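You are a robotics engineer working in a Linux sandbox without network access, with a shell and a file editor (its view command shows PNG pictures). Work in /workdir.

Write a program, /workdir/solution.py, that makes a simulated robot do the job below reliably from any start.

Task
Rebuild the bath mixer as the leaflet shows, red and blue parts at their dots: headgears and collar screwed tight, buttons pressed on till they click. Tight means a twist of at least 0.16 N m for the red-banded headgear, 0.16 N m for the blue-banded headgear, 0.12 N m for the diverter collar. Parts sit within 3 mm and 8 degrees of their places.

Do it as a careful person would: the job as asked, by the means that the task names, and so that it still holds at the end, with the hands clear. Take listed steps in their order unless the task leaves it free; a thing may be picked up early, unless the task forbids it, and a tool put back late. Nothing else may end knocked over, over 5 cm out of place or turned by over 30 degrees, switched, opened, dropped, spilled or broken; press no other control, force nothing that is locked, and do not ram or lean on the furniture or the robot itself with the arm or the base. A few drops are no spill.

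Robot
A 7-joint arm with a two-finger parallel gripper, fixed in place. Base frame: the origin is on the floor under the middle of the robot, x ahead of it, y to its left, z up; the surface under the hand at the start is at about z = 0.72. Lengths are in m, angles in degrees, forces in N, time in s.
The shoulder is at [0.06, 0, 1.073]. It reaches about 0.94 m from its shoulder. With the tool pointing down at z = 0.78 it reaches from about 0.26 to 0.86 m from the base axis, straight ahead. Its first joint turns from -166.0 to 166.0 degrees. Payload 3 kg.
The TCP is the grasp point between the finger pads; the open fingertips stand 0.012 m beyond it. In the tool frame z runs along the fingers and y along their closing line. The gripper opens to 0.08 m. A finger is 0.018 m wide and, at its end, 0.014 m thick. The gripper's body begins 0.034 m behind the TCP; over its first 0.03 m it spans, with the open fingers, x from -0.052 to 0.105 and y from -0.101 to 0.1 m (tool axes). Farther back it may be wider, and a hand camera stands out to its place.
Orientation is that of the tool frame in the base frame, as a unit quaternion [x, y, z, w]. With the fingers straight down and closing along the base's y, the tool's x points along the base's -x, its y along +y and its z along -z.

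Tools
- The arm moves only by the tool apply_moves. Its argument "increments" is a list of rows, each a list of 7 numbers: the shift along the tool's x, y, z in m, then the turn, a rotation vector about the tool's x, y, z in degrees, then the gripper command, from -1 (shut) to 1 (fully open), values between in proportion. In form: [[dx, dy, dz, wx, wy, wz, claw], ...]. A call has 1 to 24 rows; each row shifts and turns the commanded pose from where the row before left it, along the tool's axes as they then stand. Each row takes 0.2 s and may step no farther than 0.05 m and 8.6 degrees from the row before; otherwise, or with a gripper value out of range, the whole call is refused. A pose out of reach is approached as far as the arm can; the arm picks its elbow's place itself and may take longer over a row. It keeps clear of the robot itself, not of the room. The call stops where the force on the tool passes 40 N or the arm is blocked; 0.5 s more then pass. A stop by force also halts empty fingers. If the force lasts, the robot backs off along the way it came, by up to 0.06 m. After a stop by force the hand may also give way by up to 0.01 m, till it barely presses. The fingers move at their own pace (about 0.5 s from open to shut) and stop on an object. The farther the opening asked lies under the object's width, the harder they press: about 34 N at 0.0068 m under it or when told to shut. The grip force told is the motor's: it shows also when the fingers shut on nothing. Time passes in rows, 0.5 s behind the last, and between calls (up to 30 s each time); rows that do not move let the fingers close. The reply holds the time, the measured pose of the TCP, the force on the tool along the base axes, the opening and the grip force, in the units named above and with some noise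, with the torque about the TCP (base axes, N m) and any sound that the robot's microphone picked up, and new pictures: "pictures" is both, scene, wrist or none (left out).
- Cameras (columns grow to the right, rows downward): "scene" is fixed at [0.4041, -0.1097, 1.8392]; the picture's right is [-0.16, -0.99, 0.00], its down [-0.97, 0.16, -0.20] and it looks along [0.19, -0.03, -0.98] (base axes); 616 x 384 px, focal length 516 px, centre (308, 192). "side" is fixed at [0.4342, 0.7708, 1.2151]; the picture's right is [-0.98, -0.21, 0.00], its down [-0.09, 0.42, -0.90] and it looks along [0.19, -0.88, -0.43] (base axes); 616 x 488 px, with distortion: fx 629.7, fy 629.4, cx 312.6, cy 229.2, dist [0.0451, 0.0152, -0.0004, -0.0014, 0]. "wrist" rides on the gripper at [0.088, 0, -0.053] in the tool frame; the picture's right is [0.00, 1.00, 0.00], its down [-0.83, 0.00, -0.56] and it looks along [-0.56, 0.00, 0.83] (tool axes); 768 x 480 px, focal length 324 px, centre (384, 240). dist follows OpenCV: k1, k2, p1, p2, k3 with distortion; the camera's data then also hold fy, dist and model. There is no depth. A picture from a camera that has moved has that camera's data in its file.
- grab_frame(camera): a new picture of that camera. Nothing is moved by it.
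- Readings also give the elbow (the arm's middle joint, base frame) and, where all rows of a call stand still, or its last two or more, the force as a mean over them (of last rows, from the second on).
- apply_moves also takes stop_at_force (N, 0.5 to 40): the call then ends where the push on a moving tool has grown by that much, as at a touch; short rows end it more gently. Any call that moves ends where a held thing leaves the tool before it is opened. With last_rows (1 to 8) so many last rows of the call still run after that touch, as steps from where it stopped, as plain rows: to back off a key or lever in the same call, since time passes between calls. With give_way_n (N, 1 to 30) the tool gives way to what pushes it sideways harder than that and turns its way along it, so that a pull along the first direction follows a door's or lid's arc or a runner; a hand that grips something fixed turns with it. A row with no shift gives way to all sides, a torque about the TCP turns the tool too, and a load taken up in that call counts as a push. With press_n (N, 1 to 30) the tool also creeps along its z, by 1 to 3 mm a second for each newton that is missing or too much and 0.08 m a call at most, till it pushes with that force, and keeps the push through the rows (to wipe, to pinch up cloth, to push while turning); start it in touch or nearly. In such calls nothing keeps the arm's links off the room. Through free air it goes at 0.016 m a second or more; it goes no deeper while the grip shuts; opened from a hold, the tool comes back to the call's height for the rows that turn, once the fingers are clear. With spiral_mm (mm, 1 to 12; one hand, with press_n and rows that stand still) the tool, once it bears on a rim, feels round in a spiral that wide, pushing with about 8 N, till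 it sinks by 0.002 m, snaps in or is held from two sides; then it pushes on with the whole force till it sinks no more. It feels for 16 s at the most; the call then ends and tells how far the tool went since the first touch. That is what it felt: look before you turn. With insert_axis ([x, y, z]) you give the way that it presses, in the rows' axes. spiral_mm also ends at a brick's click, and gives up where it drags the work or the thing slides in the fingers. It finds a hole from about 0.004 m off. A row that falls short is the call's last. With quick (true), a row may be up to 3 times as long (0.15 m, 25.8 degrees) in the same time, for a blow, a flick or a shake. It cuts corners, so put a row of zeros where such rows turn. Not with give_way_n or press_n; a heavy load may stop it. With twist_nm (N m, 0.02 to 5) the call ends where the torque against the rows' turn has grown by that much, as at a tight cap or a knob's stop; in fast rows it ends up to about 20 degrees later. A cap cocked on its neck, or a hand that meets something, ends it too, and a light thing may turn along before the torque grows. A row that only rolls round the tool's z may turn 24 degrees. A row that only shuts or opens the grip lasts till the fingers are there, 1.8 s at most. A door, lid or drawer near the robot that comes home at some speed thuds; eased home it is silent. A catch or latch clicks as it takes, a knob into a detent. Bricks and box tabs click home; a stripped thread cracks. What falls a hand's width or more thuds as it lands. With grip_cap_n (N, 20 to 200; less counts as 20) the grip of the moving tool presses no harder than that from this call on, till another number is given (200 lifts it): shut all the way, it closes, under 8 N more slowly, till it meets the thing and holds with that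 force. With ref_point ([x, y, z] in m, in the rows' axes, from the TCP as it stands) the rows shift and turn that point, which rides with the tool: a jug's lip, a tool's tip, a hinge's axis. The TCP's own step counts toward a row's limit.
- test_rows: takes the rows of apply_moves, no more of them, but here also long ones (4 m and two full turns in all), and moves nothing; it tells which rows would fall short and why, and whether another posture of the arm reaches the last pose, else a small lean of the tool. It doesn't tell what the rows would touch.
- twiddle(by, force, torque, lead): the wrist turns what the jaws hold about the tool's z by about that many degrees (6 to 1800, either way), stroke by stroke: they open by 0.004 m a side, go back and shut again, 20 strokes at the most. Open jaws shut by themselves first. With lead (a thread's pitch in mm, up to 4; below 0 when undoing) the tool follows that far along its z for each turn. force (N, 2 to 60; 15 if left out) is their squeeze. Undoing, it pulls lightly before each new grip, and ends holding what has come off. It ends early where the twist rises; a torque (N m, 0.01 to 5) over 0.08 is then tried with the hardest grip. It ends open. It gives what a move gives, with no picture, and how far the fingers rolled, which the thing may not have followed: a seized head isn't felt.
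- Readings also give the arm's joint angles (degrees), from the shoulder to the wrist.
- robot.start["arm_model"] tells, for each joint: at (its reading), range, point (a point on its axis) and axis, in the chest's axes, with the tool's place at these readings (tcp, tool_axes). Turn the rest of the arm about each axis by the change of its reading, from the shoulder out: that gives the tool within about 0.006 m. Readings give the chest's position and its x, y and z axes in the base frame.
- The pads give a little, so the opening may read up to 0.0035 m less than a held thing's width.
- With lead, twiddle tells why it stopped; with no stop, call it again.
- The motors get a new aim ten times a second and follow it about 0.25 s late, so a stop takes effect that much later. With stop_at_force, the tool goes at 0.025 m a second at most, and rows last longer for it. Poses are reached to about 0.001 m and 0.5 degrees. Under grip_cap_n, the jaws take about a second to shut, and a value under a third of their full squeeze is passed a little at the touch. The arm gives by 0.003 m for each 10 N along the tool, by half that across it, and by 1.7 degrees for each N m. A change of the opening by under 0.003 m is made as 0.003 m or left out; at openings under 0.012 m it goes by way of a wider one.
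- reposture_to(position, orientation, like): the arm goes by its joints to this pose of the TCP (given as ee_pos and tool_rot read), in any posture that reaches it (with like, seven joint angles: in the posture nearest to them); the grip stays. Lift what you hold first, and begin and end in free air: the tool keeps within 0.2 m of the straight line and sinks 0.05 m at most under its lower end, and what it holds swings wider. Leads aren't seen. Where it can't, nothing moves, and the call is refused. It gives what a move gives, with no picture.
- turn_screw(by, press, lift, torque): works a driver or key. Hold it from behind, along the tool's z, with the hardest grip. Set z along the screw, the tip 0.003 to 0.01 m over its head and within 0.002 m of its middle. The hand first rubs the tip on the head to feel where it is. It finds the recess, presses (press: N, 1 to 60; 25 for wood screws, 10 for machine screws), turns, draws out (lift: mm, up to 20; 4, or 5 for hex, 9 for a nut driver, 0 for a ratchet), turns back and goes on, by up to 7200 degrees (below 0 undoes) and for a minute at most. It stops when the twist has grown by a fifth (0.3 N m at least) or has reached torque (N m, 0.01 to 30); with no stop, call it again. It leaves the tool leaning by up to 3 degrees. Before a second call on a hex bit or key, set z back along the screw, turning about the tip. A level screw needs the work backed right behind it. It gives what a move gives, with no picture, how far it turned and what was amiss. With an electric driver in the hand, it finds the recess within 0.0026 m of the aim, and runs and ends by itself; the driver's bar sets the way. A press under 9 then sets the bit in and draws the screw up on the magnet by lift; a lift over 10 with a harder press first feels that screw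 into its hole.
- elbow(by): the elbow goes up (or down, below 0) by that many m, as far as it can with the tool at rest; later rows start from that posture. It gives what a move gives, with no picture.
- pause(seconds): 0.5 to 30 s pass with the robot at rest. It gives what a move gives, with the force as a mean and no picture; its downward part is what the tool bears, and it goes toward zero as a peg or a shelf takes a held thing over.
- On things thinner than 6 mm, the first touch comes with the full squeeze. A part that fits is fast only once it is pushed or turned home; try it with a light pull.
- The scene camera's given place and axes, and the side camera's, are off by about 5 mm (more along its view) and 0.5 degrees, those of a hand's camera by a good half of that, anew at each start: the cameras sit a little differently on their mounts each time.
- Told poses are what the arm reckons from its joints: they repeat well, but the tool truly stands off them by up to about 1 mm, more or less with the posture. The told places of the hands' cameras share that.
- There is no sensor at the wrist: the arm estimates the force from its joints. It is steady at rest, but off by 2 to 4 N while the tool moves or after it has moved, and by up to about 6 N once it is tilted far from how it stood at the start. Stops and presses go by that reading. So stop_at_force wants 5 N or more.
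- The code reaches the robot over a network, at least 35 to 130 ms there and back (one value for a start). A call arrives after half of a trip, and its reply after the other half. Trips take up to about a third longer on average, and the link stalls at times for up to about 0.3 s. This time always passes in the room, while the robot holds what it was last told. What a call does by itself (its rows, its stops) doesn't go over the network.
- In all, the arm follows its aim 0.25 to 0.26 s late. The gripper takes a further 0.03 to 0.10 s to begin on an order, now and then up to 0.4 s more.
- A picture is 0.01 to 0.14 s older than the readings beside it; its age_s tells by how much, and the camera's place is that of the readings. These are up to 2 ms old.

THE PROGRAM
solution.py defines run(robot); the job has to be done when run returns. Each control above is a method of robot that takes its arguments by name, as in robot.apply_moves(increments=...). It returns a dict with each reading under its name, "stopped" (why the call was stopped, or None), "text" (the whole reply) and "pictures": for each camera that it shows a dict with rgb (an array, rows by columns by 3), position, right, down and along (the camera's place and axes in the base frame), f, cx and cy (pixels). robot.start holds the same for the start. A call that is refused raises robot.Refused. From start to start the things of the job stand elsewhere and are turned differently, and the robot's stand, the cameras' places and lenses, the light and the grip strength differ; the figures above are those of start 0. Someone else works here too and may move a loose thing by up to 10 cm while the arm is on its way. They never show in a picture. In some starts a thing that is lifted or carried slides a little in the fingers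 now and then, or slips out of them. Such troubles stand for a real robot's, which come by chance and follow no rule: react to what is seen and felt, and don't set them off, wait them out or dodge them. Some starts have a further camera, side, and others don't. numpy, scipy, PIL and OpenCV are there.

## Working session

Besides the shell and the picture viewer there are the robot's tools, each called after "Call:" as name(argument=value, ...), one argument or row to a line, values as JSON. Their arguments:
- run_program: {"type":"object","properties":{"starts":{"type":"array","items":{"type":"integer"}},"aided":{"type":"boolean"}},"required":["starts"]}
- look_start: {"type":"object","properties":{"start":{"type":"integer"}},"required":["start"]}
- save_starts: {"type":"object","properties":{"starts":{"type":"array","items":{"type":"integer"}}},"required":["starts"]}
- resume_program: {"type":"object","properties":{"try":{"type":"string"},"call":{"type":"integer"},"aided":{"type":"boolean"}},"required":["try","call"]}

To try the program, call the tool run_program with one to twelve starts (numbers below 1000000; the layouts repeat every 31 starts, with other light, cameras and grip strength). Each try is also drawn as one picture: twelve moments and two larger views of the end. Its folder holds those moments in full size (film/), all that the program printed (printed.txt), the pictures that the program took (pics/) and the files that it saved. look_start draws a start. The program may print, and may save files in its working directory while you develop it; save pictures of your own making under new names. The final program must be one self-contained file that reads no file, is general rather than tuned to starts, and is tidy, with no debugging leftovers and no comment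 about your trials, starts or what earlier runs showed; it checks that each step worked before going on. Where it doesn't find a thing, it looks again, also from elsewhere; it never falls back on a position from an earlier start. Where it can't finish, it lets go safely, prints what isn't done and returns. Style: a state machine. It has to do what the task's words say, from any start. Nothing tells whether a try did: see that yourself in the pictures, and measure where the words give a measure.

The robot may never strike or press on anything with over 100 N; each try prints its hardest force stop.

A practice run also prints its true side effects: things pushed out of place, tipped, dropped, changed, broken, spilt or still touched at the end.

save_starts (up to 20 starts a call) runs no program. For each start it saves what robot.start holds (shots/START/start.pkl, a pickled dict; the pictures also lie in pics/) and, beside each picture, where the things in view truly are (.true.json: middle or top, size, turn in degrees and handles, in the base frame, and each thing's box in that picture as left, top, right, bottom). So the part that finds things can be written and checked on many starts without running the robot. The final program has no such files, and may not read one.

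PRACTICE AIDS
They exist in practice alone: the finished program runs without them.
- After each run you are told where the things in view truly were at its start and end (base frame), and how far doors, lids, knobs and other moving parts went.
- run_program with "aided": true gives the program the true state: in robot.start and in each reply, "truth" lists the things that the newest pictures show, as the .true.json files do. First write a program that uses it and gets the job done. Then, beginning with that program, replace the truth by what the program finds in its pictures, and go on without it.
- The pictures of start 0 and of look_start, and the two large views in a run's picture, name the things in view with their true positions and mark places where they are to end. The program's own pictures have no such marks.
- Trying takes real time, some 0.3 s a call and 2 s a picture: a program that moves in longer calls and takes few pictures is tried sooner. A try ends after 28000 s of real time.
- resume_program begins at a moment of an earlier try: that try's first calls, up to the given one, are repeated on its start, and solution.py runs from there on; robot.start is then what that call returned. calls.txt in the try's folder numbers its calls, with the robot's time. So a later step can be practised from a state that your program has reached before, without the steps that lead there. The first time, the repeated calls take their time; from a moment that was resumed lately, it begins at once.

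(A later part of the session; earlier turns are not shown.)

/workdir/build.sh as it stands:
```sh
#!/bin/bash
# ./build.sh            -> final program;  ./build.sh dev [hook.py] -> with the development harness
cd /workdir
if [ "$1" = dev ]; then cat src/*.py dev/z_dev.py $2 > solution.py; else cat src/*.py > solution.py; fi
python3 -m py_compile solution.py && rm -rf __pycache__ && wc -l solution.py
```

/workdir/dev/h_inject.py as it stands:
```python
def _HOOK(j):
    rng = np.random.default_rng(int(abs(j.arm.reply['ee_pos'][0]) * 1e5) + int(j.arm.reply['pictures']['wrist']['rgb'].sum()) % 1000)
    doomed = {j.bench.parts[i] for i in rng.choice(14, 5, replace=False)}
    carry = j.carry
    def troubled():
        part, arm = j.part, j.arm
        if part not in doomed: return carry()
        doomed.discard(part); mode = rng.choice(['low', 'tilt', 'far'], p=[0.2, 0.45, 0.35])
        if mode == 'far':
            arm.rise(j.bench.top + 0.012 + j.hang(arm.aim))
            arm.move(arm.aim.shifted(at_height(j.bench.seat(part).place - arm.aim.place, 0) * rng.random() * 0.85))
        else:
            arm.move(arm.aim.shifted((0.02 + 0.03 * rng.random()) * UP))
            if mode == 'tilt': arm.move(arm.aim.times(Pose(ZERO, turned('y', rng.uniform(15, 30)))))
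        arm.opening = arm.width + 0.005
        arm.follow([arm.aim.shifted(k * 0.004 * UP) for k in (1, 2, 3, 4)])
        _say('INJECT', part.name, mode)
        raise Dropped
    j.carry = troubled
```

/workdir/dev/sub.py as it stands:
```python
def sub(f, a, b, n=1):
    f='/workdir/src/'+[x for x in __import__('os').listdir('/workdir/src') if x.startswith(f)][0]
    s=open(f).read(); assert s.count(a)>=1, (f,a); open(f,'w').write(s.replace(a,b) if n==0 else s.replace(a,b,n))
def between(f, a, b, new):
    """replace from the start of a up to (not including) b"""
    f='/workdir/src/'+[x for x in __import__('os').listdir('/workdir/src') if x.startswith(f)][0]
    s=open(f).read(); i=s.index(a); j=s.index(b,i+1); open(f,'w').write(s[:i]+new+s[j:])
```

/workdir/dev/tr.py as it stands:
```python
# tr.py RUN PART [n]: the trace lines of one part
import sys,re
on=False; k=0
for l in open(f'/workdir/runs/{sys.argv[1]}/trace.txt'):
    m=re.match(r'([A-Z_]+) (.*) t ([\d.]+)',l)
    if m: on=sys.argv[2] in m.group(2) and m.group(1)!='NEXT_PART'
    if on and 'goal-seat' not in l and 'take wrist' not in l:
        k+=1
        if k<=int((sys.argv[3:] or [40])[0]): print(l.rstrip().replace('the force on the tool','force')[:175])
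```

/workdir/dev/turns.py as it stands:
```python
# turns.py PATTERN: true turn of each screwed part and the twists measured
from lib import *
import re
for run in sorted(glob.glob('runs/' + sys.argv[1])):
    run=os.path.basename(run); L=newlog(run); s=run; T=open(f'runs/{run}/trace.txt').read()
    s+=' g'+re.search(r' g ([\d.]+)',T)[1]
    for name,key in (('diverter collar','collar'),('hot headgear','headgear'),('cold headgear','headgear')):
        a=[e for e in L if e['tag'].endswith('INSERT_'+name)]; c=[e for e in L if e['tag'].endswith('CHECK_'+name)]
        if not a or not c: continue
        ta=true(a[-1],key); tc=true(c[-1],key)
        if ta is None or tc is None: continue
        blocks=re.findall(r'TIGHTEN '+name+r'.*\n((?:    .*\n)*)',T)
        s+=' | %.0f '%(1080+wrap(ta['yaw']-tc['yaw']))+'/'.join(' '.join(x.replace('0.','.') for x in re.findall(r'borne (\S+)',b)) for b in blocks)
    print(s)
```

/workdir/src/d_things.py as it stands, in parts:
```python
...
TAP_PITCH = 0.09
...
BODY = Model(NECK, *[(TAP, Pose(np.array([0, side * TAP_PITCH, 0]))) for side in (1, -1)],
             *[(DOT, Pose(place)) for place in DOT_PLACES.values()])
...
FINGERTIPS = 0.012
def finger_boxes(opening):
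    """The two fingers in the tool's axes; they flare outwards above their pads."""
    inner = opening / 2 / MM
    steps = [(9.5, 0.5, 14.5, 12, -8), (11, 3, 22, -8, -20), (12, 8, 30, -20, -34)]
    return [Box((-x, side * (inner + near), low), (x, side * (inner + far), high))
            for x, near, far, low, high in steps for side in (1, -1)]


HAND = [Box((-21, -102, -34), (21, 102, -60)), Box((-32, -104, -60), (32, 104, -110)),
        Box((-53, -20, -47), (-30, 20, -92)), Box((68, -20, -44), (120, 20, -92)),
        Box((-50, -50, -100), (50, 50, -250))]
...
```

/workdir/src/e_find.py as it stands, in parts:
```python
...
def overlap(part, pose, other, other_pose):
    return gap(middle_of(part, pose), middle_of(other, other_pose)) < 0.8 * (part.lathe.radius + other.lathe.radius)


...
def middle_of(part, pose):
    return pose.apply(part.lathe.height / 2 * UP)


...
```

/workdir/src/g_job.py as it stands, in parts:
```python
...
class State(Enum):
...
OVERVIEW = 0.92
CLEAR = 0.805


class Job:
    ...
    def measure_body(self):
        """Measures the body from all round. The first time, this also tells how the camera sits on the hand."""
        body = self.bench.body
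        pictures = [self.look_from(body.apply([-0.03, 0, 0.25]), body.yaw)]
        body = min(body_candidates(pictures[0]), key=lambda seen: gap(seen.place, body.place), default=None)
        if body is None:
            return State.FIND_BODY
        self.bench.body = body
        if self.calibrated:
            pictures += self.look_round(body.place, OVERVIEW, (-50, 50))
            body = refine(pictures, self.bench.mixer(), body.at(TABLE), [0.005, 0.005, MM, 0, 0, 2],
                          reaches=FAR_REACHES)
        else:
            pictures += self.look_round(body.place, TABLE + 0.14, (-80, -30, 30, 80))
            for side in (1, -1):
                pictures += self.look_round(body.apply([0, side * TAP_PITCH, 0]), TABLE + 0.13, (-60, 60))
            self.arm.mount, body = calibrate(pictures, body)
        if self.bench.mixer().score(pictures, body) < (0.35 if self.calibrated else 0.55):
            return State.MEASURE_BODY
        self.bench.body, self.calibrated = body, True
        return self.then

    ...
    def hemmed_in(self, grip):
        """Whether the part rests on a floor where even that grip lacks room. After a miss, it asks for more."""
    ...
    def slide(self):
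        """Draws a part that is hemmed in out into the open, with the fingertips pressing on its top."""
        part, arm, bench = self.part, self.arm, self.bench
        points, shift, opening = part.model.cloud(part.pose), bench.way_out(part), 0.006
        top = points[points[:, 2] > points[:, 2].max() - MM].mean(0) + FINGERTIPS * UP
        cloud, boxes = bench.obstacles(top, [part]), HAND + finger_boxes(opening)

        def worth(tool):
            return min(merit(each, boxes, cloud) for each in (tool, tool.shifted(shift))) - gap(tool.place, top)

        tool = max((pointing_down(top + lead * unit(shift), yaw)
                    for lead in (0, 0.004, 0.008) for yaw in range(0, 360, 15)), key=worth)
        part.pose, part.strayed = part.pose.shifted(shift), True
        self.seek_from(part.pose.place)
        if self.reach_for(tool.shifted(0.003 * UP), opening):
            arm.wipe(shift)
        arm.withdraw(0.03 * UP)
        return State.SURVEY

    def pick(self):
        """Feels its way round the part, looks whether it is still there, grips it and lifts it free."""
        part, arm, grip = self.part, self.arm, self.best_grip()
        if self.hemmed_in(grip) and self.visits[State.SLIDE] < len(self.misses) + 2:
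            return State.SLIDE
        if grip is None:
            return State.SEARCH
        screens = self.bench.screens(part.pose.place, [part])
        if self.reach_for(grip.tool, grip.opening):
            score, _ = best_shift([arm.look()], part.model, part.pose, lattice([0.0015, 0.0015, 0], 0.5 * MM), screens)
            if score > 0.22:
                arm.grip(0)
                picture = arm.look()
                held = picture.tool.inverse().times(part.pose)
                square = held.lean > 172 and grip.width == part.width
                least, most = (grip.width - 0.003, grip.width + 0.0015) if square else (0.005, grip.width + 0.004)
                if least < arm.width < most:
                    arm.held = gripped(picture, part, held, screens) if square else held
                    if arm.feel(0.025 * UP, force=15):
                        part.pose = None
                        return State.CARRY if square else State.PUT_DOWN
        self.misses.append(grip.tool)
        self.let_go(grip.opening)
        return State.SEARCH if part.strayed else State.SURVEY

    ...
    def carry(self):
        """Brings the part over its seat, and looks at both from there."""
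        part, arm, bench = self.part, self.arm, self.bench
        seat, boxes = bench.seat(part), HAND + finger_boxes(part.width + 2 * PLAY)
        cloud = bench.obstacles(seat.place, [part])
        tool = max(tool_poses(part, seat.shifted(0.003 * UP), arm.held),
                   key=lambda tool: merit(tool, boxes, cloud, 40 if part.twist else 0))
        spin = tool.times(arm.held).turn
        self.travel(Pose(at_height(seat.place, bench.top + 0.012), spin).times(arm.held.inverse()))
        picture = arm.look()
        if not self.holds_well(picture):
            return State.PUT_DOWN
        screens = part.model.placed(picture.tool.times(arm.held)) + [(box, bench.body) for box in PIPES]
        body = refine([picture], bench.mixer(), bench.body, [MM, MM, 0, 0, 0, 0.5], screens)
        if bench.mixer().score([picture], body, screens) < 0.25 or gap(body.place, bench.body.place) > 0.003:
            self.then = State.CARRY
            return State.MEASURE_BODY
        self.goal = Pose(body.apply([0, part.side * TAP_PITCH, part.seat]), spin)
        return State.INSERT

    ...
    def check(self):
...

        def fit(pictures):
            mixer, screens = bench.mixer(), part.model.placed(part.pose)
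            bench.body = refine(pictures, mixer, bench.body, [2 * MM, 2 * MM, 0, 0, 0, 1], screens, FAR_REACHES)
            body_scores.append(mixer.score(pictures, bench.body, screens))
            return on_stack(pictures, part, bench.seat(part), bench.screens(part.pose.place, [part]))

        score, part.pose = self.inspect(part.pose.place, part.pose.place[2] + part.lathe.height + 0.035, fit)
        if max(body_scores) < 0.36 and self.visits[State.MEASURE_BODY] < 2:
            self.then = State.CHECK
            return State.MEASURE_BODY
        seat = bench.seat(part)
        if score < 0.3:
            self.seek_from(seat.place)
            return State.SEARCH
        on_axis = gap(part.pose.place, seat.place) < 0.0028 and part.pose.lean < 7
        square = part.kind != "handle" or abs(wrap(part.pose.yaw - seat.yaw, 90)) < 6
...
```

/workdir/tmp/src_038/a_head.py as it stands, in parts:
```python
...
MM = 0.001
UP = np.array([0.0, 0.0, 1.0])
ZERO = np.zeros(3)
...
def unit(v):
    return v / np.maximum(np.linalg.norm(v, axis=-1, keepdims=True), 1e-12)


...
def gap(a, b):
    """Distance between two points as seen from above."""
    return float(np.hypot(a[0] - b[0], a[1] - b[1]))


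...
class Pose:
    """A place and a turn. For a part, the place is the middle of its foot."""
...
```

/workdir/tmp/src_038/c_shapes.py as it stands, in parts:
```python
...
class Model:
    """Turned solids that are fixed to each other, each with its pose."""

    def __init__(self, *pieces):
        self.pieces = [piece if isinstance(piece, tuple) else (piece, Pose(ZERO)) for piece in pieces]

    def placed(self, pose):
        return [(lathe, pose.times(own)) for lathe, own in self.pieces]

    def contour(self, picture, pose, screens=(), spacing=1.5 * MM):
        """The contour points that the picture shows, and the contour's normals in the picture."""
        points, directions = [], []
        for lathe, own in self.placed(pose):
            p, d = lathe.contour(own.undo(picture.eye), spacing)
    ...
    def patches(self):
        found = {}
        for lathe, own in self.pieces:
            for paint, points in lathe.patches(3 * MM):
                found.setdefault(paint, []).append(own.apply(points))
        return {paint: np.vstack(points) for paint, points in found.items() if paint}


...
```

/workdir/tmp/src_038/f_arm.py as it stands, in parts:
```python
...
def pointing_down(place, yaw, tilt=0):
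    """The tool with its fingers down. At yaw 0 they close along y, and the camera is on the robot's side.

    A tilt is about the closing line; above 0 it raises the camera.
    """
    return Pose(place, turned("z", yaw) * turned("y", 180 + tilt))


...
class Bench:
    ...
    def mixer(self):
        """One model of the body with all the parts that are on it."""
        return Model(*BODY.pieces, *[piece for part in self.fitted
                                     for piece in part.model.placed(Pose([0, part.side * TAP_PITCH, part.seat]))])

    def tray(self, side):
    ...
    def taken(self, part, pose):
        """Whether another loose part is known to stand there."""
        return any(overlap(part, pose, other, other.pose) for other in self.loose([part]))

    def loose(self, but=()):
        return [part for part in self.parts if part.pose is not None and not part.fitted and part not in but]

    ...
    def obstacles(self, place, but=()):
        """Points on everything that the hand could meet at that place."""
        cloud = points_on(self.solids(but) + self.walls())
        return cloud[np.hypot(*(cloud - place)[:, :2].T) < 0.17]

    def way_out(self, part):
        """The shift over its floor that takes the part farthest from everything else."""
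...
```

```bash
cd /workdir && ./py - <<'EOF'
from sub import *
sub('c','''    """Turned solids that are fixed to each other, each with its pose."""

    def __init__(self, *pieces):
        self.pieces = [piece if isinstance(piece, tuple) else (piece, Pose(ZERO)) for piece in pieces]
''','''    """Turned solids that are fixed to each other, each with its pose. If not painted, it is told by its lines alone."""

    def __init__(self, *pieces, painted=True):
        self.pieces = [piece if isinstance(piece, tuple) else (piece, Pose(ZERO)) for piece in pieces]
        self.painted = painted
''')
sub('c','''for paint, points in found.items() if paint}''','''for paint, points in found.items() if paint and self.painted}''')
sub('f','''        return Model(*BODY.pieces, *[piece for part in self.fitted
                                     for piece in part.model.placed(Pose([0, part.side * TAP_PITCH, part.seat]))])
''','''        pieces = [piece for part in self.fitted
                  for piece in part.model.placed(Pose([0, part.side * TAP_PITCH, part.seat]))]
        return Model(*BODY.pieces, *pieces, painted=False)
''')
sub('f','''        return any(overlap(part, pose, other, other.pose) for other in self.loose([part]))
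''','''        return any(gap(middle_of(part, pose), middle_of(other, other.pose)) < 0.012 for other in self.loose([part]))
''')
sub('g','''CLEAR = 0.805
''','''CLEAR = 0.805
UNMOVED = 0.23      # the least score of a mixer that stands where it is thought to
''')
sub('g','''(0.35 if self.calibrated else 0.55)''','''(UNMOVED if self.calibrated else 0.55)''')
sub('g','''body, screens) < 0.25 or gap''','''body, screens) < UNMOVED or gap''')
sub('g','''max(body_scores) < 0.36 and''','''max(body_scores) < UNMOVED and''')
sub('g','''        if self.hemmed_in(grip) and self.visits[State.SLIDE] < len(self.misses) + 2:
''','''        if self.hemmed_in(grip) and (grip is None or self.visits[State.SLIDE] < len(self.misses) + 2):
''')
sub('g','''        """Draws a part that is hemmed in out into the open, with the fingertips pressing on its top."""
        part, arm, bench = self.part, self.arm, self.bench
        points, shift, opening = part.model.cloud(part.pose), bench.way_out(part), 0.006
        top = points[points[:, 2] > points[:, 2].max() - MM].mean(0) + FINGERTIPS * UP
        cloud, boxes = bench.obstacles(top, [part]), HAND + finger_boxes(opening)
''','''        """Draws a part that is hemmed in out into the open, with the fingertips pressing on its top.

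        A part that rolls falls behind the fingers, so it gets a short stroke.
        """
        part, arm, bench = self.part, self.arm, self.bench
        points, shift, opening = part.model.cloud(part.pose), bench.way_out(part), 0.006
        top = points[points[:, 2] > points[:, 2].max() - MM].mean(0) + FINGERTIPS * UP
        cloud, boxes = bench.obstacles(top, [part]), HAND + finger_boxes(opening)
        rolls = 60 < part.pose.lean < 120 and abs(unit(shift) @ part.pose.axis) < 0.7
        shift, leads = (0.018 * unit(shift), (0, -0.004)) if rolls else (shift, (0, 0.004, 0.008))
''')
sub('g','''        tool = max((pointing_down(top + lead * unit(shift), yaw)
                    for lead in (0, 0.004, 0.008) for yaw in range(0, 360, 15)), key=worth)
''','''        tool = max((pointing_down(top + lead * unit(shift), yaw) for lead in leads for yaw in range(0, 360, 15)),
                   key=worth)
''')
EOF
awk 'length>120' src/*.py; grep -n "11[5-9]\.\|12[0-2]\." runs/040_start54/calls.txt | head; grep -n " 132[0-3]\." runs/040_start14/calls.txt | head
cat > dev/h_one.py <<'EOF'
def _HOOK(j):
    j.visits = Counter()
    nxt = j.next_part
    def once():
        if any(p.fitted for p in j.bench.parts): return State.DONE
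        return nxt()
    j.next_part = once
EOF
./build.sh dev dev/h_one.py
```

```text
68:68 115.0 s apply_moves
69:69 116.3 s apply_moves
70:70 117.5 s apply_moves
71:71 118.8 s apply_moves
72:72 119.7 s apply_moves
779:779 1320.4 s apply_moves
780:780 1321.6 s apply_moves
781:781 1322.8 s apply_moves
782:782 1323.6 s apply_moves
1848 solution.py
```

Call:
resume_program(
  try="040_start54",
  call=70,
  aided=true,
)

```text
start 54: the program ran to its end; ended at 589 s after 212 calls; force stops 0; side effects: none; picture: runs/041_start54/film.png
truly, at the start (base frame, m): bath mixer body middle [0.456, 0.491, 0.766], turned -37.0 degrees; tap jumper middle [0.184, 0.707, 0.737], turned -45.0 degrees; fibre sealing ring middle [0.269, 0.622, 0.734], turned -45.0 degrees; bell shroud middle [0.245, 0.677, 0.742], turned -37.0 degrees; crosshead handle middle [0.276, 0.796, 0.732], turned 0.0 degrees; tap jumper middle [0.594, 0.297, 0.737], turned -45.0 degrees; fibre sealing ring middle [0.679, 0.212, 0.734], turned -45.0 degrees; bell shroud middle [0.728, 0.262, 0.742], turned -45.0 degrees; crosshead handle middle [0.686, 0.386, 0.732], turned 0.0 degrees; diverter piston middle [0.373, 0.71, 0.747], turned -45.0 degrees; red-banded headgear middle [0.226, 0.75, 0.754], turned -45.0 degrees; red tap button middle [0.351, 0.77, 0.73], turned -61.0 degrees; blue-banded headgear middle [0.636, 0.339, 0.754], turned -45.0 degrees; blue tap button middle [0.74, 0.341, 0.73], turned -45.0 degrees; diverter collar middle [0.783, 0.3, 0.731], turned -45.0 degrees
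truly, at the end (base frame, m): bath mixer body middle [0.456, 0.491, 0.766], turned -37.0 degrees; tap jumper middle [0.189, 0.705, 0.737], turned -44.0 degrees; fibre sealing ring middle [0.276, 0.622, 0.734], turned -44.0 degrees; bell shroud middle [0.251, 0.677, 0.742], turned -36.0 degrees; crosshead handle middle [0.28, 0.796, 0.732], turned 1.0 degrees; tap jumper middle [0.594, 0.297, 0.737], turned -45.0 degrees; fibre sealing ring middle [0.679, 0.212, 0.734], turned -45.0 degrees; bell shroud middle [0.728, 0.262, 0.742], turned -45.0 degrees; crosshead handle middle [0.686, 0.386, 0.732], turned 0.0 degrees; diverter piston middle [0.475, 0.516, 0.813], turned 99.0 degrees; red-banded headgear middle [0.231, 0.748, 0.754], turned -44.0 degrees; red tap button middle [0.356, 0.771, 0.73], turned -60.0 degrees; blue-banded headgear middle [0.636, 0.339, 0.754], turned -45.0 degrees; blue tap button middle [0.74, 0.341, 0.73], turned -45.0 degrees; diverter collar middle [0.783, 0.3, 0.731], turned -45.0 degrees; hot tap tray middle [0.28, 0.712, 0.728], turned -44.0 degrees
rms [0.2 0.3 0.4] | >>> Not done: diverter collar, hot jumper, cold jumper, hot ring, cold ring, hot headgear, cold headgear, hot shroud, cold shroud, hot handle, cold handle, hot button, cold button. t=588.6 real=411 cpu=119 MEASURE_BODY:1 SURVEY:5 MEASURE:12 SEARCH:5 PICK:7 SLIDE:4 PUT_DOWN:2 CARRY:1 INSERT:1 PRESS:1 CHECK:1
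```

```bash
cd /workdir && ./build.sh dev dev/h_inject.py && cp -r src tmp/src_042
```

```text
1860 solution.py
```

Call:
run_program(
  starts=[14,59,61,62,63,64,65,66],
  aided=true,
)

```text
start 14: the program ran to its end; ended at 1964 s after 1095 calls; force stops 1, the hardest at 47 N; side effects: none; picture: runs/042_start14/film.png
truly, at the start (base frame, m): bath mixer body middle [0.546, 0.486, 0.766], turned -44.0 degrees; tap jumper middle [0.219, 0.672, 0.737], turned -45.0 degrees; fibre sealing ring middle [0.304, 0.587, 0.734], turned -45.0 degrees; bell shroud middle [0.354, 0.636, 0.742], turned -45.0 degrees; crosshead handle middle [0.311, 0.761, 0.732], turned 0.0 degrees; tap jumper middle [0.629, 0.262, 0.737], turned -45.0 degrees; fibre sealing ring middle [0.714, 0.177, 0.734], turned -45.0 degrees; bell shroud middle [0.754, 0.247, 0.742], turned 131.0 degrees; crosshead handle middle [0.721, 0.351, 0.732], turned 0.0 degrees; diverter piston middle [0.409, 0.675, 0.747], turned -45.0 degrees; red-banded headgear middle [0.262, 0.714, 0.754], turned -45.0 degrees; red tap button middle [0.365, 0.716, 0.73], turned -45.0 degrees; blue-banded headgear middle [0.672, 0.304, 0.754], turned -45.0 degrees; blue tap button middle [0.785, 0.296, 0.73], turned -25.0 degrees; diverter collar middle [0.819, 0.264, 0.731], turned -45.0 degrees; hot tap tray middle [0.31, 0.677, 0.728], turned -45.0 degrees
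truly, at the end (base frame, m): bath mixer body middle [0.546, 0.486, 0.766], turned -44.0 degrees; tap jumper middle [0.502, 0.571, 0.802], turned -64.0 degrees; fibre sealing ring middle [0.502, 0.57, 0.797], turned -59.0 degrees; bell shroud middle [0.502, 0.57, 0.813], turned -54.0 degrees; crosshead handle middle [0.502, 0.57, 0.84], turned 47.0 degrees; tap jumper middle [0.632, 0.446, 0.802], turned -28.0 degrees; fibre sealing ring middle [0.632, 0.447, 0.797], turned -19.0 degrees; bell shroud middle [0.632, 0.446, 0.813], turned 146.0 degrees; crosshead handle middle [0.632, 0.447, 0.84], turned -43.0 degrees; diverter piston middle [0.567, 0.508, 0.813], turned -55.0 degrees; red-banded headgear middle [0.502, 0.57, 0.826], turned -80.0 degrees; red tap button middle [0.502, 0.57, 0.855], turned -46.0 degrees; blue-banded headgear middle [0.632, 0.446, 0.826], turned -9.0 degrees; blue tap button middle [0.632, 0.446, 0.855], turned -8.0 degrees; diverter collar middle [0.567, 0.508, 0.809], turned 32.0 degrees; cold tap tray middle [0.719, 0.268, 0.728], turned -45.0 degrees
settle rms [0.3 0.3 0.3] | >>> The mixer is rebuilt. t=1964.3 real=2095 cpu=279 MEASURE_BODY:1 SURVEY:17 MEASURE:28 PICK:24 CARRY:20 SEARCH:7 PRESS:2 PULL_TRAY:2 SCREW:3 TIGHTEN:3 PUT_DOWN:3 RETURN_TRAYS:3

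start 59: the program ran to its end; ended at 1856 s after 1073 calls; force stops 0; side effects: none; picture: runs/042_start59/film.png
truly, at the start (base frame, m): bath mixer body middle [0.652, -0.018, 0.766], turned -91.0 degrees; tap jumper middle [0.58, 0.32, 0.737], turned -90.0 degrees; fibre sealing ring middle [0.58, 0.2, 0.734], turned -90.0 degrees; bell shroud middle [0.65, 0.2, 0.742], turned -90.0 degrees; crosshead handle middle [0.708, 0.318, 0.732], turned -45.0 degrees; tap jumper middle [0.58, -0.26, 0.737], turned -90.0 degrees; fibre sealing ring middle [0.58, -0.38, 0.734], turned -90.0 degrees; bell shroud middle [0.65, -0.38, 0.742], turned -90.0 degrees; crosshead handle middle [0.708, -0.262, 0.732], turned -45.0 degrees; diverter piston middle [0.716, 0.188, 0.747], turned -90.0 degrees; red-banded headgear middle [0.64, 0.32, 0.754], turned -90.0 degrees; red tap button middle [0.714, 0.248, 0.73], turned -90.0 degrees; blue-banded headgear middle [0.64, -0.26, 0.754], turned -90.0 degrees; blue tap button middle [0.714, -0.332, 0.73], turned -90.0 degrees; diverter collar middle [0.716, -0.392, 0.731], turned -90.0 degrees; cold tap tray middle [0.648, -0.32, 0.728], turned -90.0 degrees
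truly, at the end (base frame, m): bath mixer body middle [0.652, -0.019, 0.766], turned -91.0 degrees; tap jumper middle [0.685, 0.071, 0.802], turned -116.0 degrees; fibre sealing ring middle [0.685, 0.07, 0.797], turned -101.0 degrees; bell shroud middle [0.684, 0.071, 0.813], turned -127.0 degrees; crosshead handle middle [0.684, 0.071, 0.84], turned 89.0 degrees; tap jumper middle [0.682, -0.109, 0.802], turned -71.0 degrees; fibre sealing ring middle [0.682, -0.109, 0.797], turned -66.0 degrees; bell shroud middle [0.682, -0.109, 0.813], turned -74.0 degrees; crosshead handle middle [0.682, -0.109, 0.84], turned -93.0 degrees; diverter piston middle [0.683, -0.019, 0.813], turned -110.0 degrees; red-banded headgear middle [0.685, 0.071, 0.826], turned -84.0 degrees; red tap button middle [0.685, 0.071, 0.856], turned -123.0 degrees; blue-banded headgear middle [0.682, -0.109, 0.826], turned -95.0 degrees; blue tap button middle [0.682, -0.109, 0.855], turned -81.0 degrees; diverter collar middle [0.683, -0.019, 0.809], turned -50.0 degrees; cold tap tray middle [0.648, -0.32, 0.728], turned -90.0 degrees
settle rms [0.3 0.3 0.3] | >>> The mixer is rebuilt. t=1856.3 real=2113 cpu=267 MEASURE_BODY:1 MEASURE:22 PICK:22 CARRY:21 INSERT:16 PRESS:3 SCREW:3 TIGHTEN:3 SEARCH:6 PUT_DOWN:2 RETURN_TRAYS:1

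start 61: the program ran to its end; ended at 1980 s after 1101 calls; force stops 0; side effects: none; picture: runs/042_start61/film.png
truly, at the start (base frame, m): bath mixer body middle [0.562, 0.444, 0.766], turned -39.0 degrees; tap jumper middle [0.255, 0.636, 0.737], turned -45.0 degrees; fibre sealing ring middle [0.34, 0.551, 0.734], turned -45.0 degrees; bell shroud middle [0.389, 0.601, 0.742], turned -45.0 degrees; crosshead handle middle [0.347, 0.725, 0.732], turned 0.0 degrees; tap jumper middle [0.665, 0.226, 0.737], turned -45.0 degrees; fibre sealing ring middle [0.75, 0.141, 0.734], turned -45.0 degrees; bell shroud middle [0.799, 0.191, 0.742], turned -45.0 degrees; crosshead handle middle [0.757, 0.315, 0.732], turned 0.0 degrees; diverter piston middle [0.444, 0.639, 0.747], turned -45.0 degrees; red-banded headgear middle [0.297, 0.679, 0.754], turned -45.0 degrees; red tap button middle [0.4, 0.68, 0.73], turned -45.0 degrees; blue-banded headgear middle [0.707, 0.269, 0.754], turned -45.0 degrees; blue tap button middle [0.81, 0.27, 0.73], turned -45.0 degrees; diverter collar middle [0.854, 0.229, 0.731], turned -45.0 degrees; cold tap tray middle [0.755, 0.232, 0.728], turned -45.0 degrees
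truly, at the end (base frame, m): bath mixer body middle [0.562, 0.444, 0.766], turned -39.0 degrees; tap jumper middle [0.513, 0.525, 0.802], turned -70.0 degrees; fibre sealing ring middle [0.513, 0.525, 0.797], turned -55.0 degrees; bell shroud middle [0.513, 0.525, 0.813], turned -54.0 degrees; crosshead handle middle [0.512, 0.524, 0.84], turned -39.0 degrees; tap jumper middle [0.651, 0.41, 0.802], turned -35.0 degrees; fibre sealing ring middle [0.652, 0.41, 0.797], turned -24.0 degrees; bell shroud middle [0.652, 0.41, 0.813], turned -23.0 degrees; crosshead handle middle [0.652, 0.41, 0.84], turned -40.0 degrees; diverter piston middle [0.582, 0.467, 0.813], turned -61.0 degrees; red-banded headgear middle [0.512, 0.524, 0.826], turned -109.0 degrees; red tap button middle [0.512, 0.524, 0.855], turned -54.0 degrees; blue-banded headgear middle [0.651, 0.41, 0.826], turned -126.0 degrees; blue tap button middle [0.651, 0.41, 0.855], turned -35.0 degrees; diverter collar middle [0.582, 0.467, 0.809], turned 30.0 degrees; cold tap tray middle [0.755, 0.231, 0.728], turned -45.0 degrees
settle rms [0.3 0.4 0.3] | >>> The mixer is rebuilt. t=1979.8 real=2148 cpu=347 MEASURE_BODY:1 SURVEY:15 MEASURE:27 PICK:26 CARRY:19 SEARCH:7 PRESS:2 PULL_TRAY:1 SCREW:3 TIGHTEN:3 PUT_DOWN:5 RETURN_TRAYS:2

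start 62: the program ran to its end; ended at 1563 s after 968 calls; force stops 0; side effects: none; picture: runs/042_start62/film.png
truly, at the start (base frame, m): bath mixer body middle [0.665, -0.084, 0.766], turned -80.0 degrees; tap jumper middle [0.58, 0.27, 0.737], turned -90.0 degrees; fibre sealing ring middle [0.58, 0.15, 0.734], turned -90.0 degrees; bell shroud middle [0.65, 0.15, 0.742], turned -90.0 degrees; crosshead handle middle [0.708, 0.268, 0.732], turned -45.0 degrees; tap jumper middle [0.58, -0.31, 0.737], turned -90.0 degrees; fibre sealing ring middle [0.58, -0.43, 0.734], turned -90.0 degrees; bell shroud middle [0.65, -0.43, 0.742], turned -90.0 degrees; crosshead handle middle [0.708, -0.312, 0.732], turned -45.0 degrees; diverter piston middle [0.716, 0.138, 0.747], turned -90.0 degrees; red-banded headgear middle [0.64, 0.27, 0.754], turned -90.0 degrees; red tap button middle [0.714, 0.198, 0.73], turned -90.0 degrees; blue-banded headgear middle [0.64, -0.31, 0.754], turned -90.0 degrees; blue tap button middle [0.714, -0.382, 0.73], turned -90.0 degrees; diverter collar middle [0.716, -0.442, 0.731], turned -90.0 degrees; hot tap tray middle [0.648, 0.21, 0.728], turned -90.0 degrees
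truly, at the end (base frame, m): bath mixer body middle [0.666, -0.085, 0.766], turned -80.0 degrees; tap jumper middle [0.682, 0.008, 0.802], turned -142.0 degrees; fibre sealing ring middle [0.682, 0.008, 0.797], turned -110.0 degrees; bell shroud middle [0.681, 0.008, 0.813], turned -101.0 degrees; crosshead handle middle [0.681, 0.008, 0.84], turned -80.0 degrees; tap jumper middle [0.712, -0.168, 0.802], turned -67.0 degrees; fibre sealing ring middle [0.712, -0.169, 0.797], turned -60.0 degrees; bell shroud middle [0.712, -0.169, 0.813], turned -58.0 degrees; crosshead handle middle [0.711, -0.169, 0.84], turned -79.0 degrees; diverter piston middle [0.696, -0.08, 0.813], turned -101.0 degrees; red-banded headgear middle [0.681, 0.009, 0.826], turned -83.0 degrees; red tap button middle [0.681, 0.009, 0.855], turned -110.0 degrees; blue-banded headgear middle [0.711, -0.169, 0.826], turned -39.0 degrees; blue tap button middle [0.711, -0.169, 0.855], turned -71.0 degrees; diverter collar middle [0.696, -0.08, 0.809], turned -40.0 degrees; cold tap tray middle [0.647, -0.37, 0.728], turned -90.0 degrees
settle rms [0.3 0.3 0.3] | >>> The mixer is rebuilt. t=1563.0 real=1668 cpu=161 MEASURE_BODY:1 SURVEY:15 MEASURE:20 PICK:19 CARRY:19 PRESS:2 PULL_TRAY:1 SCREW:3 TIGHTEN:3 SEARCH:5 RETURN_TRAYS:2

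start 63: the program ran to its end; ended at 1863 s after 1071 calls; force stops 0; side effects: none; picture: runs/042_start63/film.png
truly, at the start (base frame, m): bath mixer body middle [0.557, 0.382, 0.766], turned -43.0 degrees; tap jumper middle [0.29, 0.601, 0.737], turned -45.0 degrees; fibre sealing ring middle [0.375, 0.516, 0.734], turned -45.0 degrees; bell shroud middle [0.424, 0.566, 0.742], turned -45.0 degrees; crosshead handle middle [0.382, 0.69, 0.732], turned 0.0 degrees; tap jumper middle [0.697, 0.204, 0.737], turned -54.0 degrees; fibre sealing ring middle [0.769, 0.107, 0.734], turned -54.0 degrees; bell shroud middle [0.825, 0.149, 0.742], turned -54.0 degrees; crosshead handle middle [0.802, 0.278, 0.732], turned -9.0 degrees; diverter piston middle [0.479, 0.604, 0.747], turned -45.0 degrees; red-banded headgear middle [0.332, 0.643, 0.754], turned -45.0 degrees; red tap button middle [0.472, 0.652, 0.73], turned 153.0 degrees; blue-banded headgear middle [0.746, 0.239, 0.754], turned -54.0 degrees; blue tap button middle [0.848, 0.225, 0.73], turned -54.0 degrees; diverter collar middle [0.885, 0.178, 0.731], turned -54.0 degrees
truly, at the end (base frame, m): bath mixer body middle [0.555, 0.382, 0.766], turned -43.0 degrees; tap jumper middle [0.51, 0.466, 0.802], turned -68.0 degrees; fibre sealing ring middle [0.51, 0.466, 0.797], turned -58.0 degrees; bell shroud middle [0.511, 0.466, 0.813], turned -58.0 degrees; crosshead handle middle [0.51, 0.467, 0.84], turned -44.0 degrees; tap jumper middle [0.641, 0.344, 0.802], turned -35.0 degrees; fibre sealing ring middle [0.642, 0.344, 0.797], turned -37.0 degrees; bell shroud middle [0.641, 0.343, 0.813], turned 146.0 degrees; crosshead handle middle [0.641, 0.343, 0.84], turned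 -44.0 degrees; diverter piston middle [0.576, 0.405, 0.813], turned -65.0 degrees; red-banded headgear middle [0.51, 0.466, 0.826], turned -42.0 degrees; red tap button middle [0.51, 0.466, 0.855], turned 145.0 degrees; blue-banded headgear middle [0.641, 0.343, 0.826], turned -17.0 degrees; blue tap button middle [0.641, 0.343, 0.855], turned -36.0 degrees; diverter collar middle [0.576, 0.405, 0.809], turned 26.0 degrees; cold tap tray middle [0.788, 0.193, 0.728], turned -54.0 degrees
settle rms [0.3 0.3 0.4] | >>> The mixer is rebuilt. t=1863.4 real=2040 cpu=278 MEASURE_BODY:1 SURVEY:15 MEASURE:25 PICK:23 CARRY:19 PRESS:3 PULL_TRAY:1 SEARCH:5 SCREW:3 TIGHTEN:3 PUT_DOWN:4 RETURN_TRAYS:2

start 64: the program ran to its end; ended at 1992 s after 1146 calls; force stops 0; side effects: none; picture: runs/042_start64/film.png
truly, at the start (base frame, m): bath mixer body middle [0.635, -0.096, 0.766], turned -89.0 degrees; tap jumper middle [0.58, 0.27, 0.737], turned -90.0 degrees; fibre sealing ring middle [0.58, 0.15, 0.734], turned -90.0 degrees; bell shroud middle [0.65, 0.15, 0.742], turned -90.0 degrees; crosshead handle middle [0.708, 0.268, 0.732], turned -45.0 degrees; tap jumper middle [0.58, -0.31, 0.737], turned -90.0 degrees; fibre sealing ring middle [0.58, -0.43, 0.734], turned -90.0 degrees; bell shroud middle [0.662, -0.416, 0.742], turned 173.0 degrees; crosshead handle middle [0.708, -0.312, 0.732], turned -45.0 degrees; diverter piston middle [0.716, 0.138, 0.747], turned -90.0 degrees; red-banded headgear middle [0.64, 0.27, 0.754], turned -90.0 degrees; red tap button middle [0.714, 0.198, 0.73], turned -90.0 degrees; blue-banded headgear middle [0.64, -0.31, 0.754], turned -90.0 degrees; blue tap button middle [0.741, -0.391, 0.73], turned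 26.0 degrees; diverter collar middle [0.716, -0.442, 0.731], turned -90.0 degrees; hot tap tray middle [0.648, 0.21, 0.728], turned -90.0 degrees
truly, at the end (base frame, m): bath mixer body middle [0.634, -0.095, 0.766], turned -89.0 degrees; tap jumper middle [0.662, -0.004, 0.802], turned -121.0 degrees; fibre sealing ring middle [0.662, -0.004, 0.797], turned -102.0 degrees; bell shroud middle [0.662, -0.005, 0.813], turned -60.0 degrees; crosshead handle middle [0.662, -0.004, 0.84], turned -89.0 degrees; tap jumper middle [0.666, -0.184, 0.802], turned -93.0 degrees; fibre sealing ring middle [0.666, -0.183, 0.797], turned -61.0 degrees; bell shroud middle [0.666, -0.184, 0.813], turned -165.0 degrees; crosshead handle middle [0.666, -0.184, 0.84], turned 180.0 degrees; diverter piston middle [0.665, -0.094, 0.813], turned -110.0 degrees; red-banded headgear middle [0.663, -0.004, 0.826], turned -90.0 degrees; red tap button middle [0.663, -0.004, 0.855], turned -12.0 degrees; blue-banded headgear middle [0.666, -0.184, 0.826], turned -49.0 degrees; blue tap button middle [0.666, -0.184, 0.855], turned -174.0 degrees; diverter collar middle [0.664, -0.094, 0.809], turned -29.0 degrees; cold tap tray middle [0.644, -0.37, 0.728], turned -90.0 degrees
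settle rms [0.3 0.3 0.3] | >>> The mixer is rebuilt. t=1991.8 real=2182 cpu=302 MEASURE_BODY:1 SURVEY:16 MEASURE:29 PICK:25 CARRY:20 INSERT:15 PRESS:3 PULL_TRAY:1 SCREW:3 TIGHTEN:3 SEARCH:7 SLIDE:1 PUT_DOWN:5 RETURN_TRAYS:2

start 65: the program ran to its end; ended at 1620 s after 939 calls; force stops 1, the hardest at 40 N; side effects: none; picture: runs/042_start65/film.png
truly, at the start (base frame, m): bath mixer body middle [0.614, -0.027, 0.766], turned -90.0 degrees; tap jumper middle [0.58, 0.32, 0.737], turned -90.0 degrees; fibre sealing ring middle [0.58, 0.2, 0.734], turned -90.0 degrees; bell shroud middle [0.65, 0.2, 0.742], turned -90.0 degrees; crosshead handle middle [0.708, 0.318, 0.732], turned -45.0 degrees; tap jumper middle [0.58, -0.26, 0.737], turned -90.0 degrees; fibre sealing ring middle [0.58, -0.38, 0.734], turned -90.0 degrees; bell shroud middle [0.65, -0.38, 0.742], turned -90.0 degrees; crosshead handle middle [0.708, -0.262, 0.732], turned -45.0 degrees; diverter piston middle [0.716, 0.188, 0.747], turned -90.0 degrees; red-banded headgear middle [0.64, 0.32, 0.754], turned -90.0 degrees; red tap button middle [0.714, 0.248, 0.73], turned -90.0 degrees; blue-banded headgear middle [0.64, -0.26, 0.754], turned -90.0 degrees; blue tap button middle [0.714, -0.332, 0.73], turned -90.0 degrees; diverter collar middle [0.716, -0.392, 0.731], turned -90.0 degrees
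truly, at the end (base frame, m): bath mixer body middle [0.614, -0.028, 0.766], turned -90.0 degrees; tap jumper middle [0.646, 0.062, 0.802], turned -110.0 degrees; fibre sealing ring middle [0.645, 0.062, 0.797], turned -100.0 degrees; bell shroud middle [0.645, 0.063, 0.813], turned -98.0 degrees; crosshead handle middle [0.645, 0.062, 0.84], turned 1.0 degrees; tap jumper middle [0.645, -0.118, 0.802], turned -62.0 degrees; fibre sealing ring middle [0.645, -0.118, 0.797], turned -84.0 degrees; bell shroud middle [0.645, -0.118, 0.813], turned -70.0 degrees; crosshead handle middle [0.645, -0.118, 0.84], turned -89.0 degrees; diverter piston middle [0.645, -0.028, 0.813], turned -117.0 degrees; red-banded headgear middle [0.645, 0.062, 0.826], turned -82.0 degrees; red tap button middle [0.645, 0.062, 0.855], turned 174.0 degrees; blue-banded headgear middle [0.644, -0.118, 0.826], turned -51.0 degrees; blue tap button middle [0.644, -0.118, 0.855], turned -80.0 degrees; diverter collar middle [0.645, -0.028, 0.809], turned -19.0 degrees; cold tap tray middle [0.648, -0.32, 0.728], turned -90.0 degrees
settle rms [0.3 0.3 0.3] | >>> The mixer is rebuilt. t=1620.4 real=1778 cpu=201 MEASURE_BODY:1 MEASURE:21 PICK:21 CARRY:19 PRESS:3 SEARCH:5 SCREW:3 TIGHTEN:3 PUT_DOWN:2 RETURN_TRAYS:1

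start 66: the program ran to its end; ended at 2307 s after 1230 calls; force stops 0; side effects: none; picture: runs/042_start66/film.png
truly, at the start (base frame, m): bath mixer body middle [0.427, 0.505, 0.766], turned -46.0 degrees; tap jumper middle [0.149, 0.742, 0.737], turned -45.0 degrees; fibre sealing ring middle [0.233, 0.658, 0.734], turned -45.0 degrees; bell shroud middle [0.263, 0.723, 0.742], turned 138.0 degrees; crosshead handle middle [0.241, 0.832, 0.732], turned 0.0 degrees; tap jumper middle [0.559, 0.332, 0.737], turned -45.0 degrees; fibre sealing ring middle [0.644, 0.247, 0.734], turned -45.0 degrees; bell shroud middle [0.693, 0.297, 0.742], turned -45.0 degrees; crosshead handle middle [0.651, 0.421, 0.732], turned 0.0 degrees; diverter piston middle [0.338, 0.745, 0.747], turned -45.0 degrees; red-banded headgear middle [0.191, 0.785, 0.754], turned -45.0 degrees; red tap button middle [0.312, 0.769, 0.73], turned -97.0 degrees; blue-banded headgear middle [0.601, 0.375, 0.754], turned -45.0 degrees; blue tap button middle [0.704, 0.376, 0.73], turned -45.0 degrees; diverter collar middle [0.748, 0.335, 0.731], turned -45.0 degrees
truly, at the end (base frame, m): bath mixer body middle [0.425, 0.503, 0.766], turned -46.0 degrees; tap jumper middle [0.385, 0.589, 0.802], turned -29.0 degrees; fibre sealing ring middle [0.385, 0.589, 0.797], turned -57.0 degrees; bell shroud middle [0.384, 0.59, 0.813], turned 121.0 degrees; crosshead handle middle [0.384, 0.589, 0.84], turned 43.0 degrees; tap jumper middle [0.509, 0.46, 0.802], turned -30.0 degrees; fibre sealing ring middle [0.51, 0.46, 0.797], turned -22.0 degrees; bell shroud middle [0.51, 0.461, 0.813], turned -31.0 degrees; crosshead handle middle [0.509, 0.46, 0.84], turned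 44.0 degrees; diverter piston middle [0.447, 0.525, 0.813], turned -63.0 degrees; red-banded headgear middle [0.385, 0.589, 0.826], turned -42.0 degrees; red tap button middle [0.385, 0.589, 0.855], turned -114.0 degrees; blue-banded headgear middle [0.51, 0.46, 0.826], turned -130.0 degrees; blue tap button middle [0.51, 0.46, 0.855], turned -32.0 degrees; diverter collar middle [0.447, 0.525, 0.809], turned 28.0 degrees; cold tap tray middle [0.649, 0.338, 0.728], turned -45.0 degrees
settle rms [0.4 0.3 0.3] | >>> The mixer is rebuilt. t=2306.7 real=2450 cpu=378 MEASURE_BODY:1 SURVEY:15 MEASURE:34 PULL_TRAY:1 PICK:27 CARRY:19 SEARCH:10 PRESS:3 SCREW:3 TIGHTEN:3 PUT_DOWN:6 RETURN_TRAYS:2
```

```bash
cd /workdir
for r in runs/040_* runs/042_*; do echo -n "$(basename $r): "; python3 dev/tr.py $(basename $r) piston 400 | grep -E "on_" | awk '{printf "z%s/t%s ", $5, $(NF-2)}'; echo -n "| "; done; echo
./py dev/turns.py '042_*' 2>&1 | cut -c1-200 | tail -10
for r in 042_start14 042_start65; do awk '/^[A-Z_]+ .* t [0-9]/{s=$0} /force on the tool p/{print s; print}' runs/$r/trace.txt | cut -c1-150; done
awk 'length>120' src/*.py; ./build.sh; cp solution.py tmp/final_b.py; cp -r src tmp/src_final_b; md5sum solution.py; grep -nE "truth|open\(|pickle|_HOOK|import os" solution.py; python3 -m pyflakes solution.py 2>&1 | head
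```

```text
040_start118: z69.5/t0 | 040_start14: z69.5/t3 | 040_start41: z69.9/t3 | 040_start46: z70.4/t3 | 040_start53: z69.6/t0 | 040_start54: | 040_start59: z69.9/t3 z69.8/t3 | 040_start60: z70.8/t3 | 042_start14: z69.9/t3 | 042_start59: z70.0/t3 | 042_start61: z69.8/t2 | 042_start62: z69.7/t0 | 042_start63: z69.9/t4 | 042_start64: z70.0/t4 z70.7/t4 | 042_start65: z70.0/t1 | 042_start66: z70.4/t3 | 
042_start14 g30.6 | 1079 .03 .11 .21 .15 .66 .39 | 1090 -.04 .37 .33 .16 .13 .18 .41 | 1090 -.09 .52 .41 .45
042_start59 g31.6 | 1079 .14 .13 .03 .46 .35 .31 | 1093 .00 .21 .37 .35 .60 | 1092 .39 .23 .55 .32
042_start61 g24.0 | 1076 .16 .37 .31 .26 | 1092 -.02 .28 .37 .33 | 1090 .03 .10 .22 .30 .38 .30
042_start62 g39.8 | 1081 .15 .18 .37 .32 .16 .04 .43 | 1092 -.03 .01 .43 .44 .23 .33 | 1091 .02 .30 .30 .28
042_start63 g31.7 | 1078 .07 .24 .16 .43 .41 | 1094 .27 .22 .22 .36 .66 | 1091 -.06 .44 .24 .26 .64
042_start64 g26.5 | 1080 .00 .05 .13 .17 .39 .44 .32 | 1091 .02 .13 .44 .26 .46 | 1091 .16 .32 .60 .23 .28
042_start65 g32.3 | 1080 .11 .19 .35 .53 .39 | 1090 .28 .33 .42 | 1091 .00 .51 .68 .66
042_start66 g31.8 | 1080 .02 -.01 .11 .01 .15 .53 .42 .17 .25 | 1090 .01 .25 .27 .32 | 1091 .30 .04 .12 .31 .36
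PRESS diverter piston t 131.6
    stop in row 18: the force on the tool p  F [-0.5, 0.0, 1.2] T -0.17 wrist 1 w 0.0 z 0.8491 
PRESS diverter piston t 79.6
    stop in row 18: the force on the tool p  F [0.9, 1.1, 0.6] T 0.1 wrist -7 w 0.0 z 0.8485 
1765 solution.py
9a08155e8924ae4a8c325254780bd1f5  solution.py
python3.13: No module named pyflakes
```

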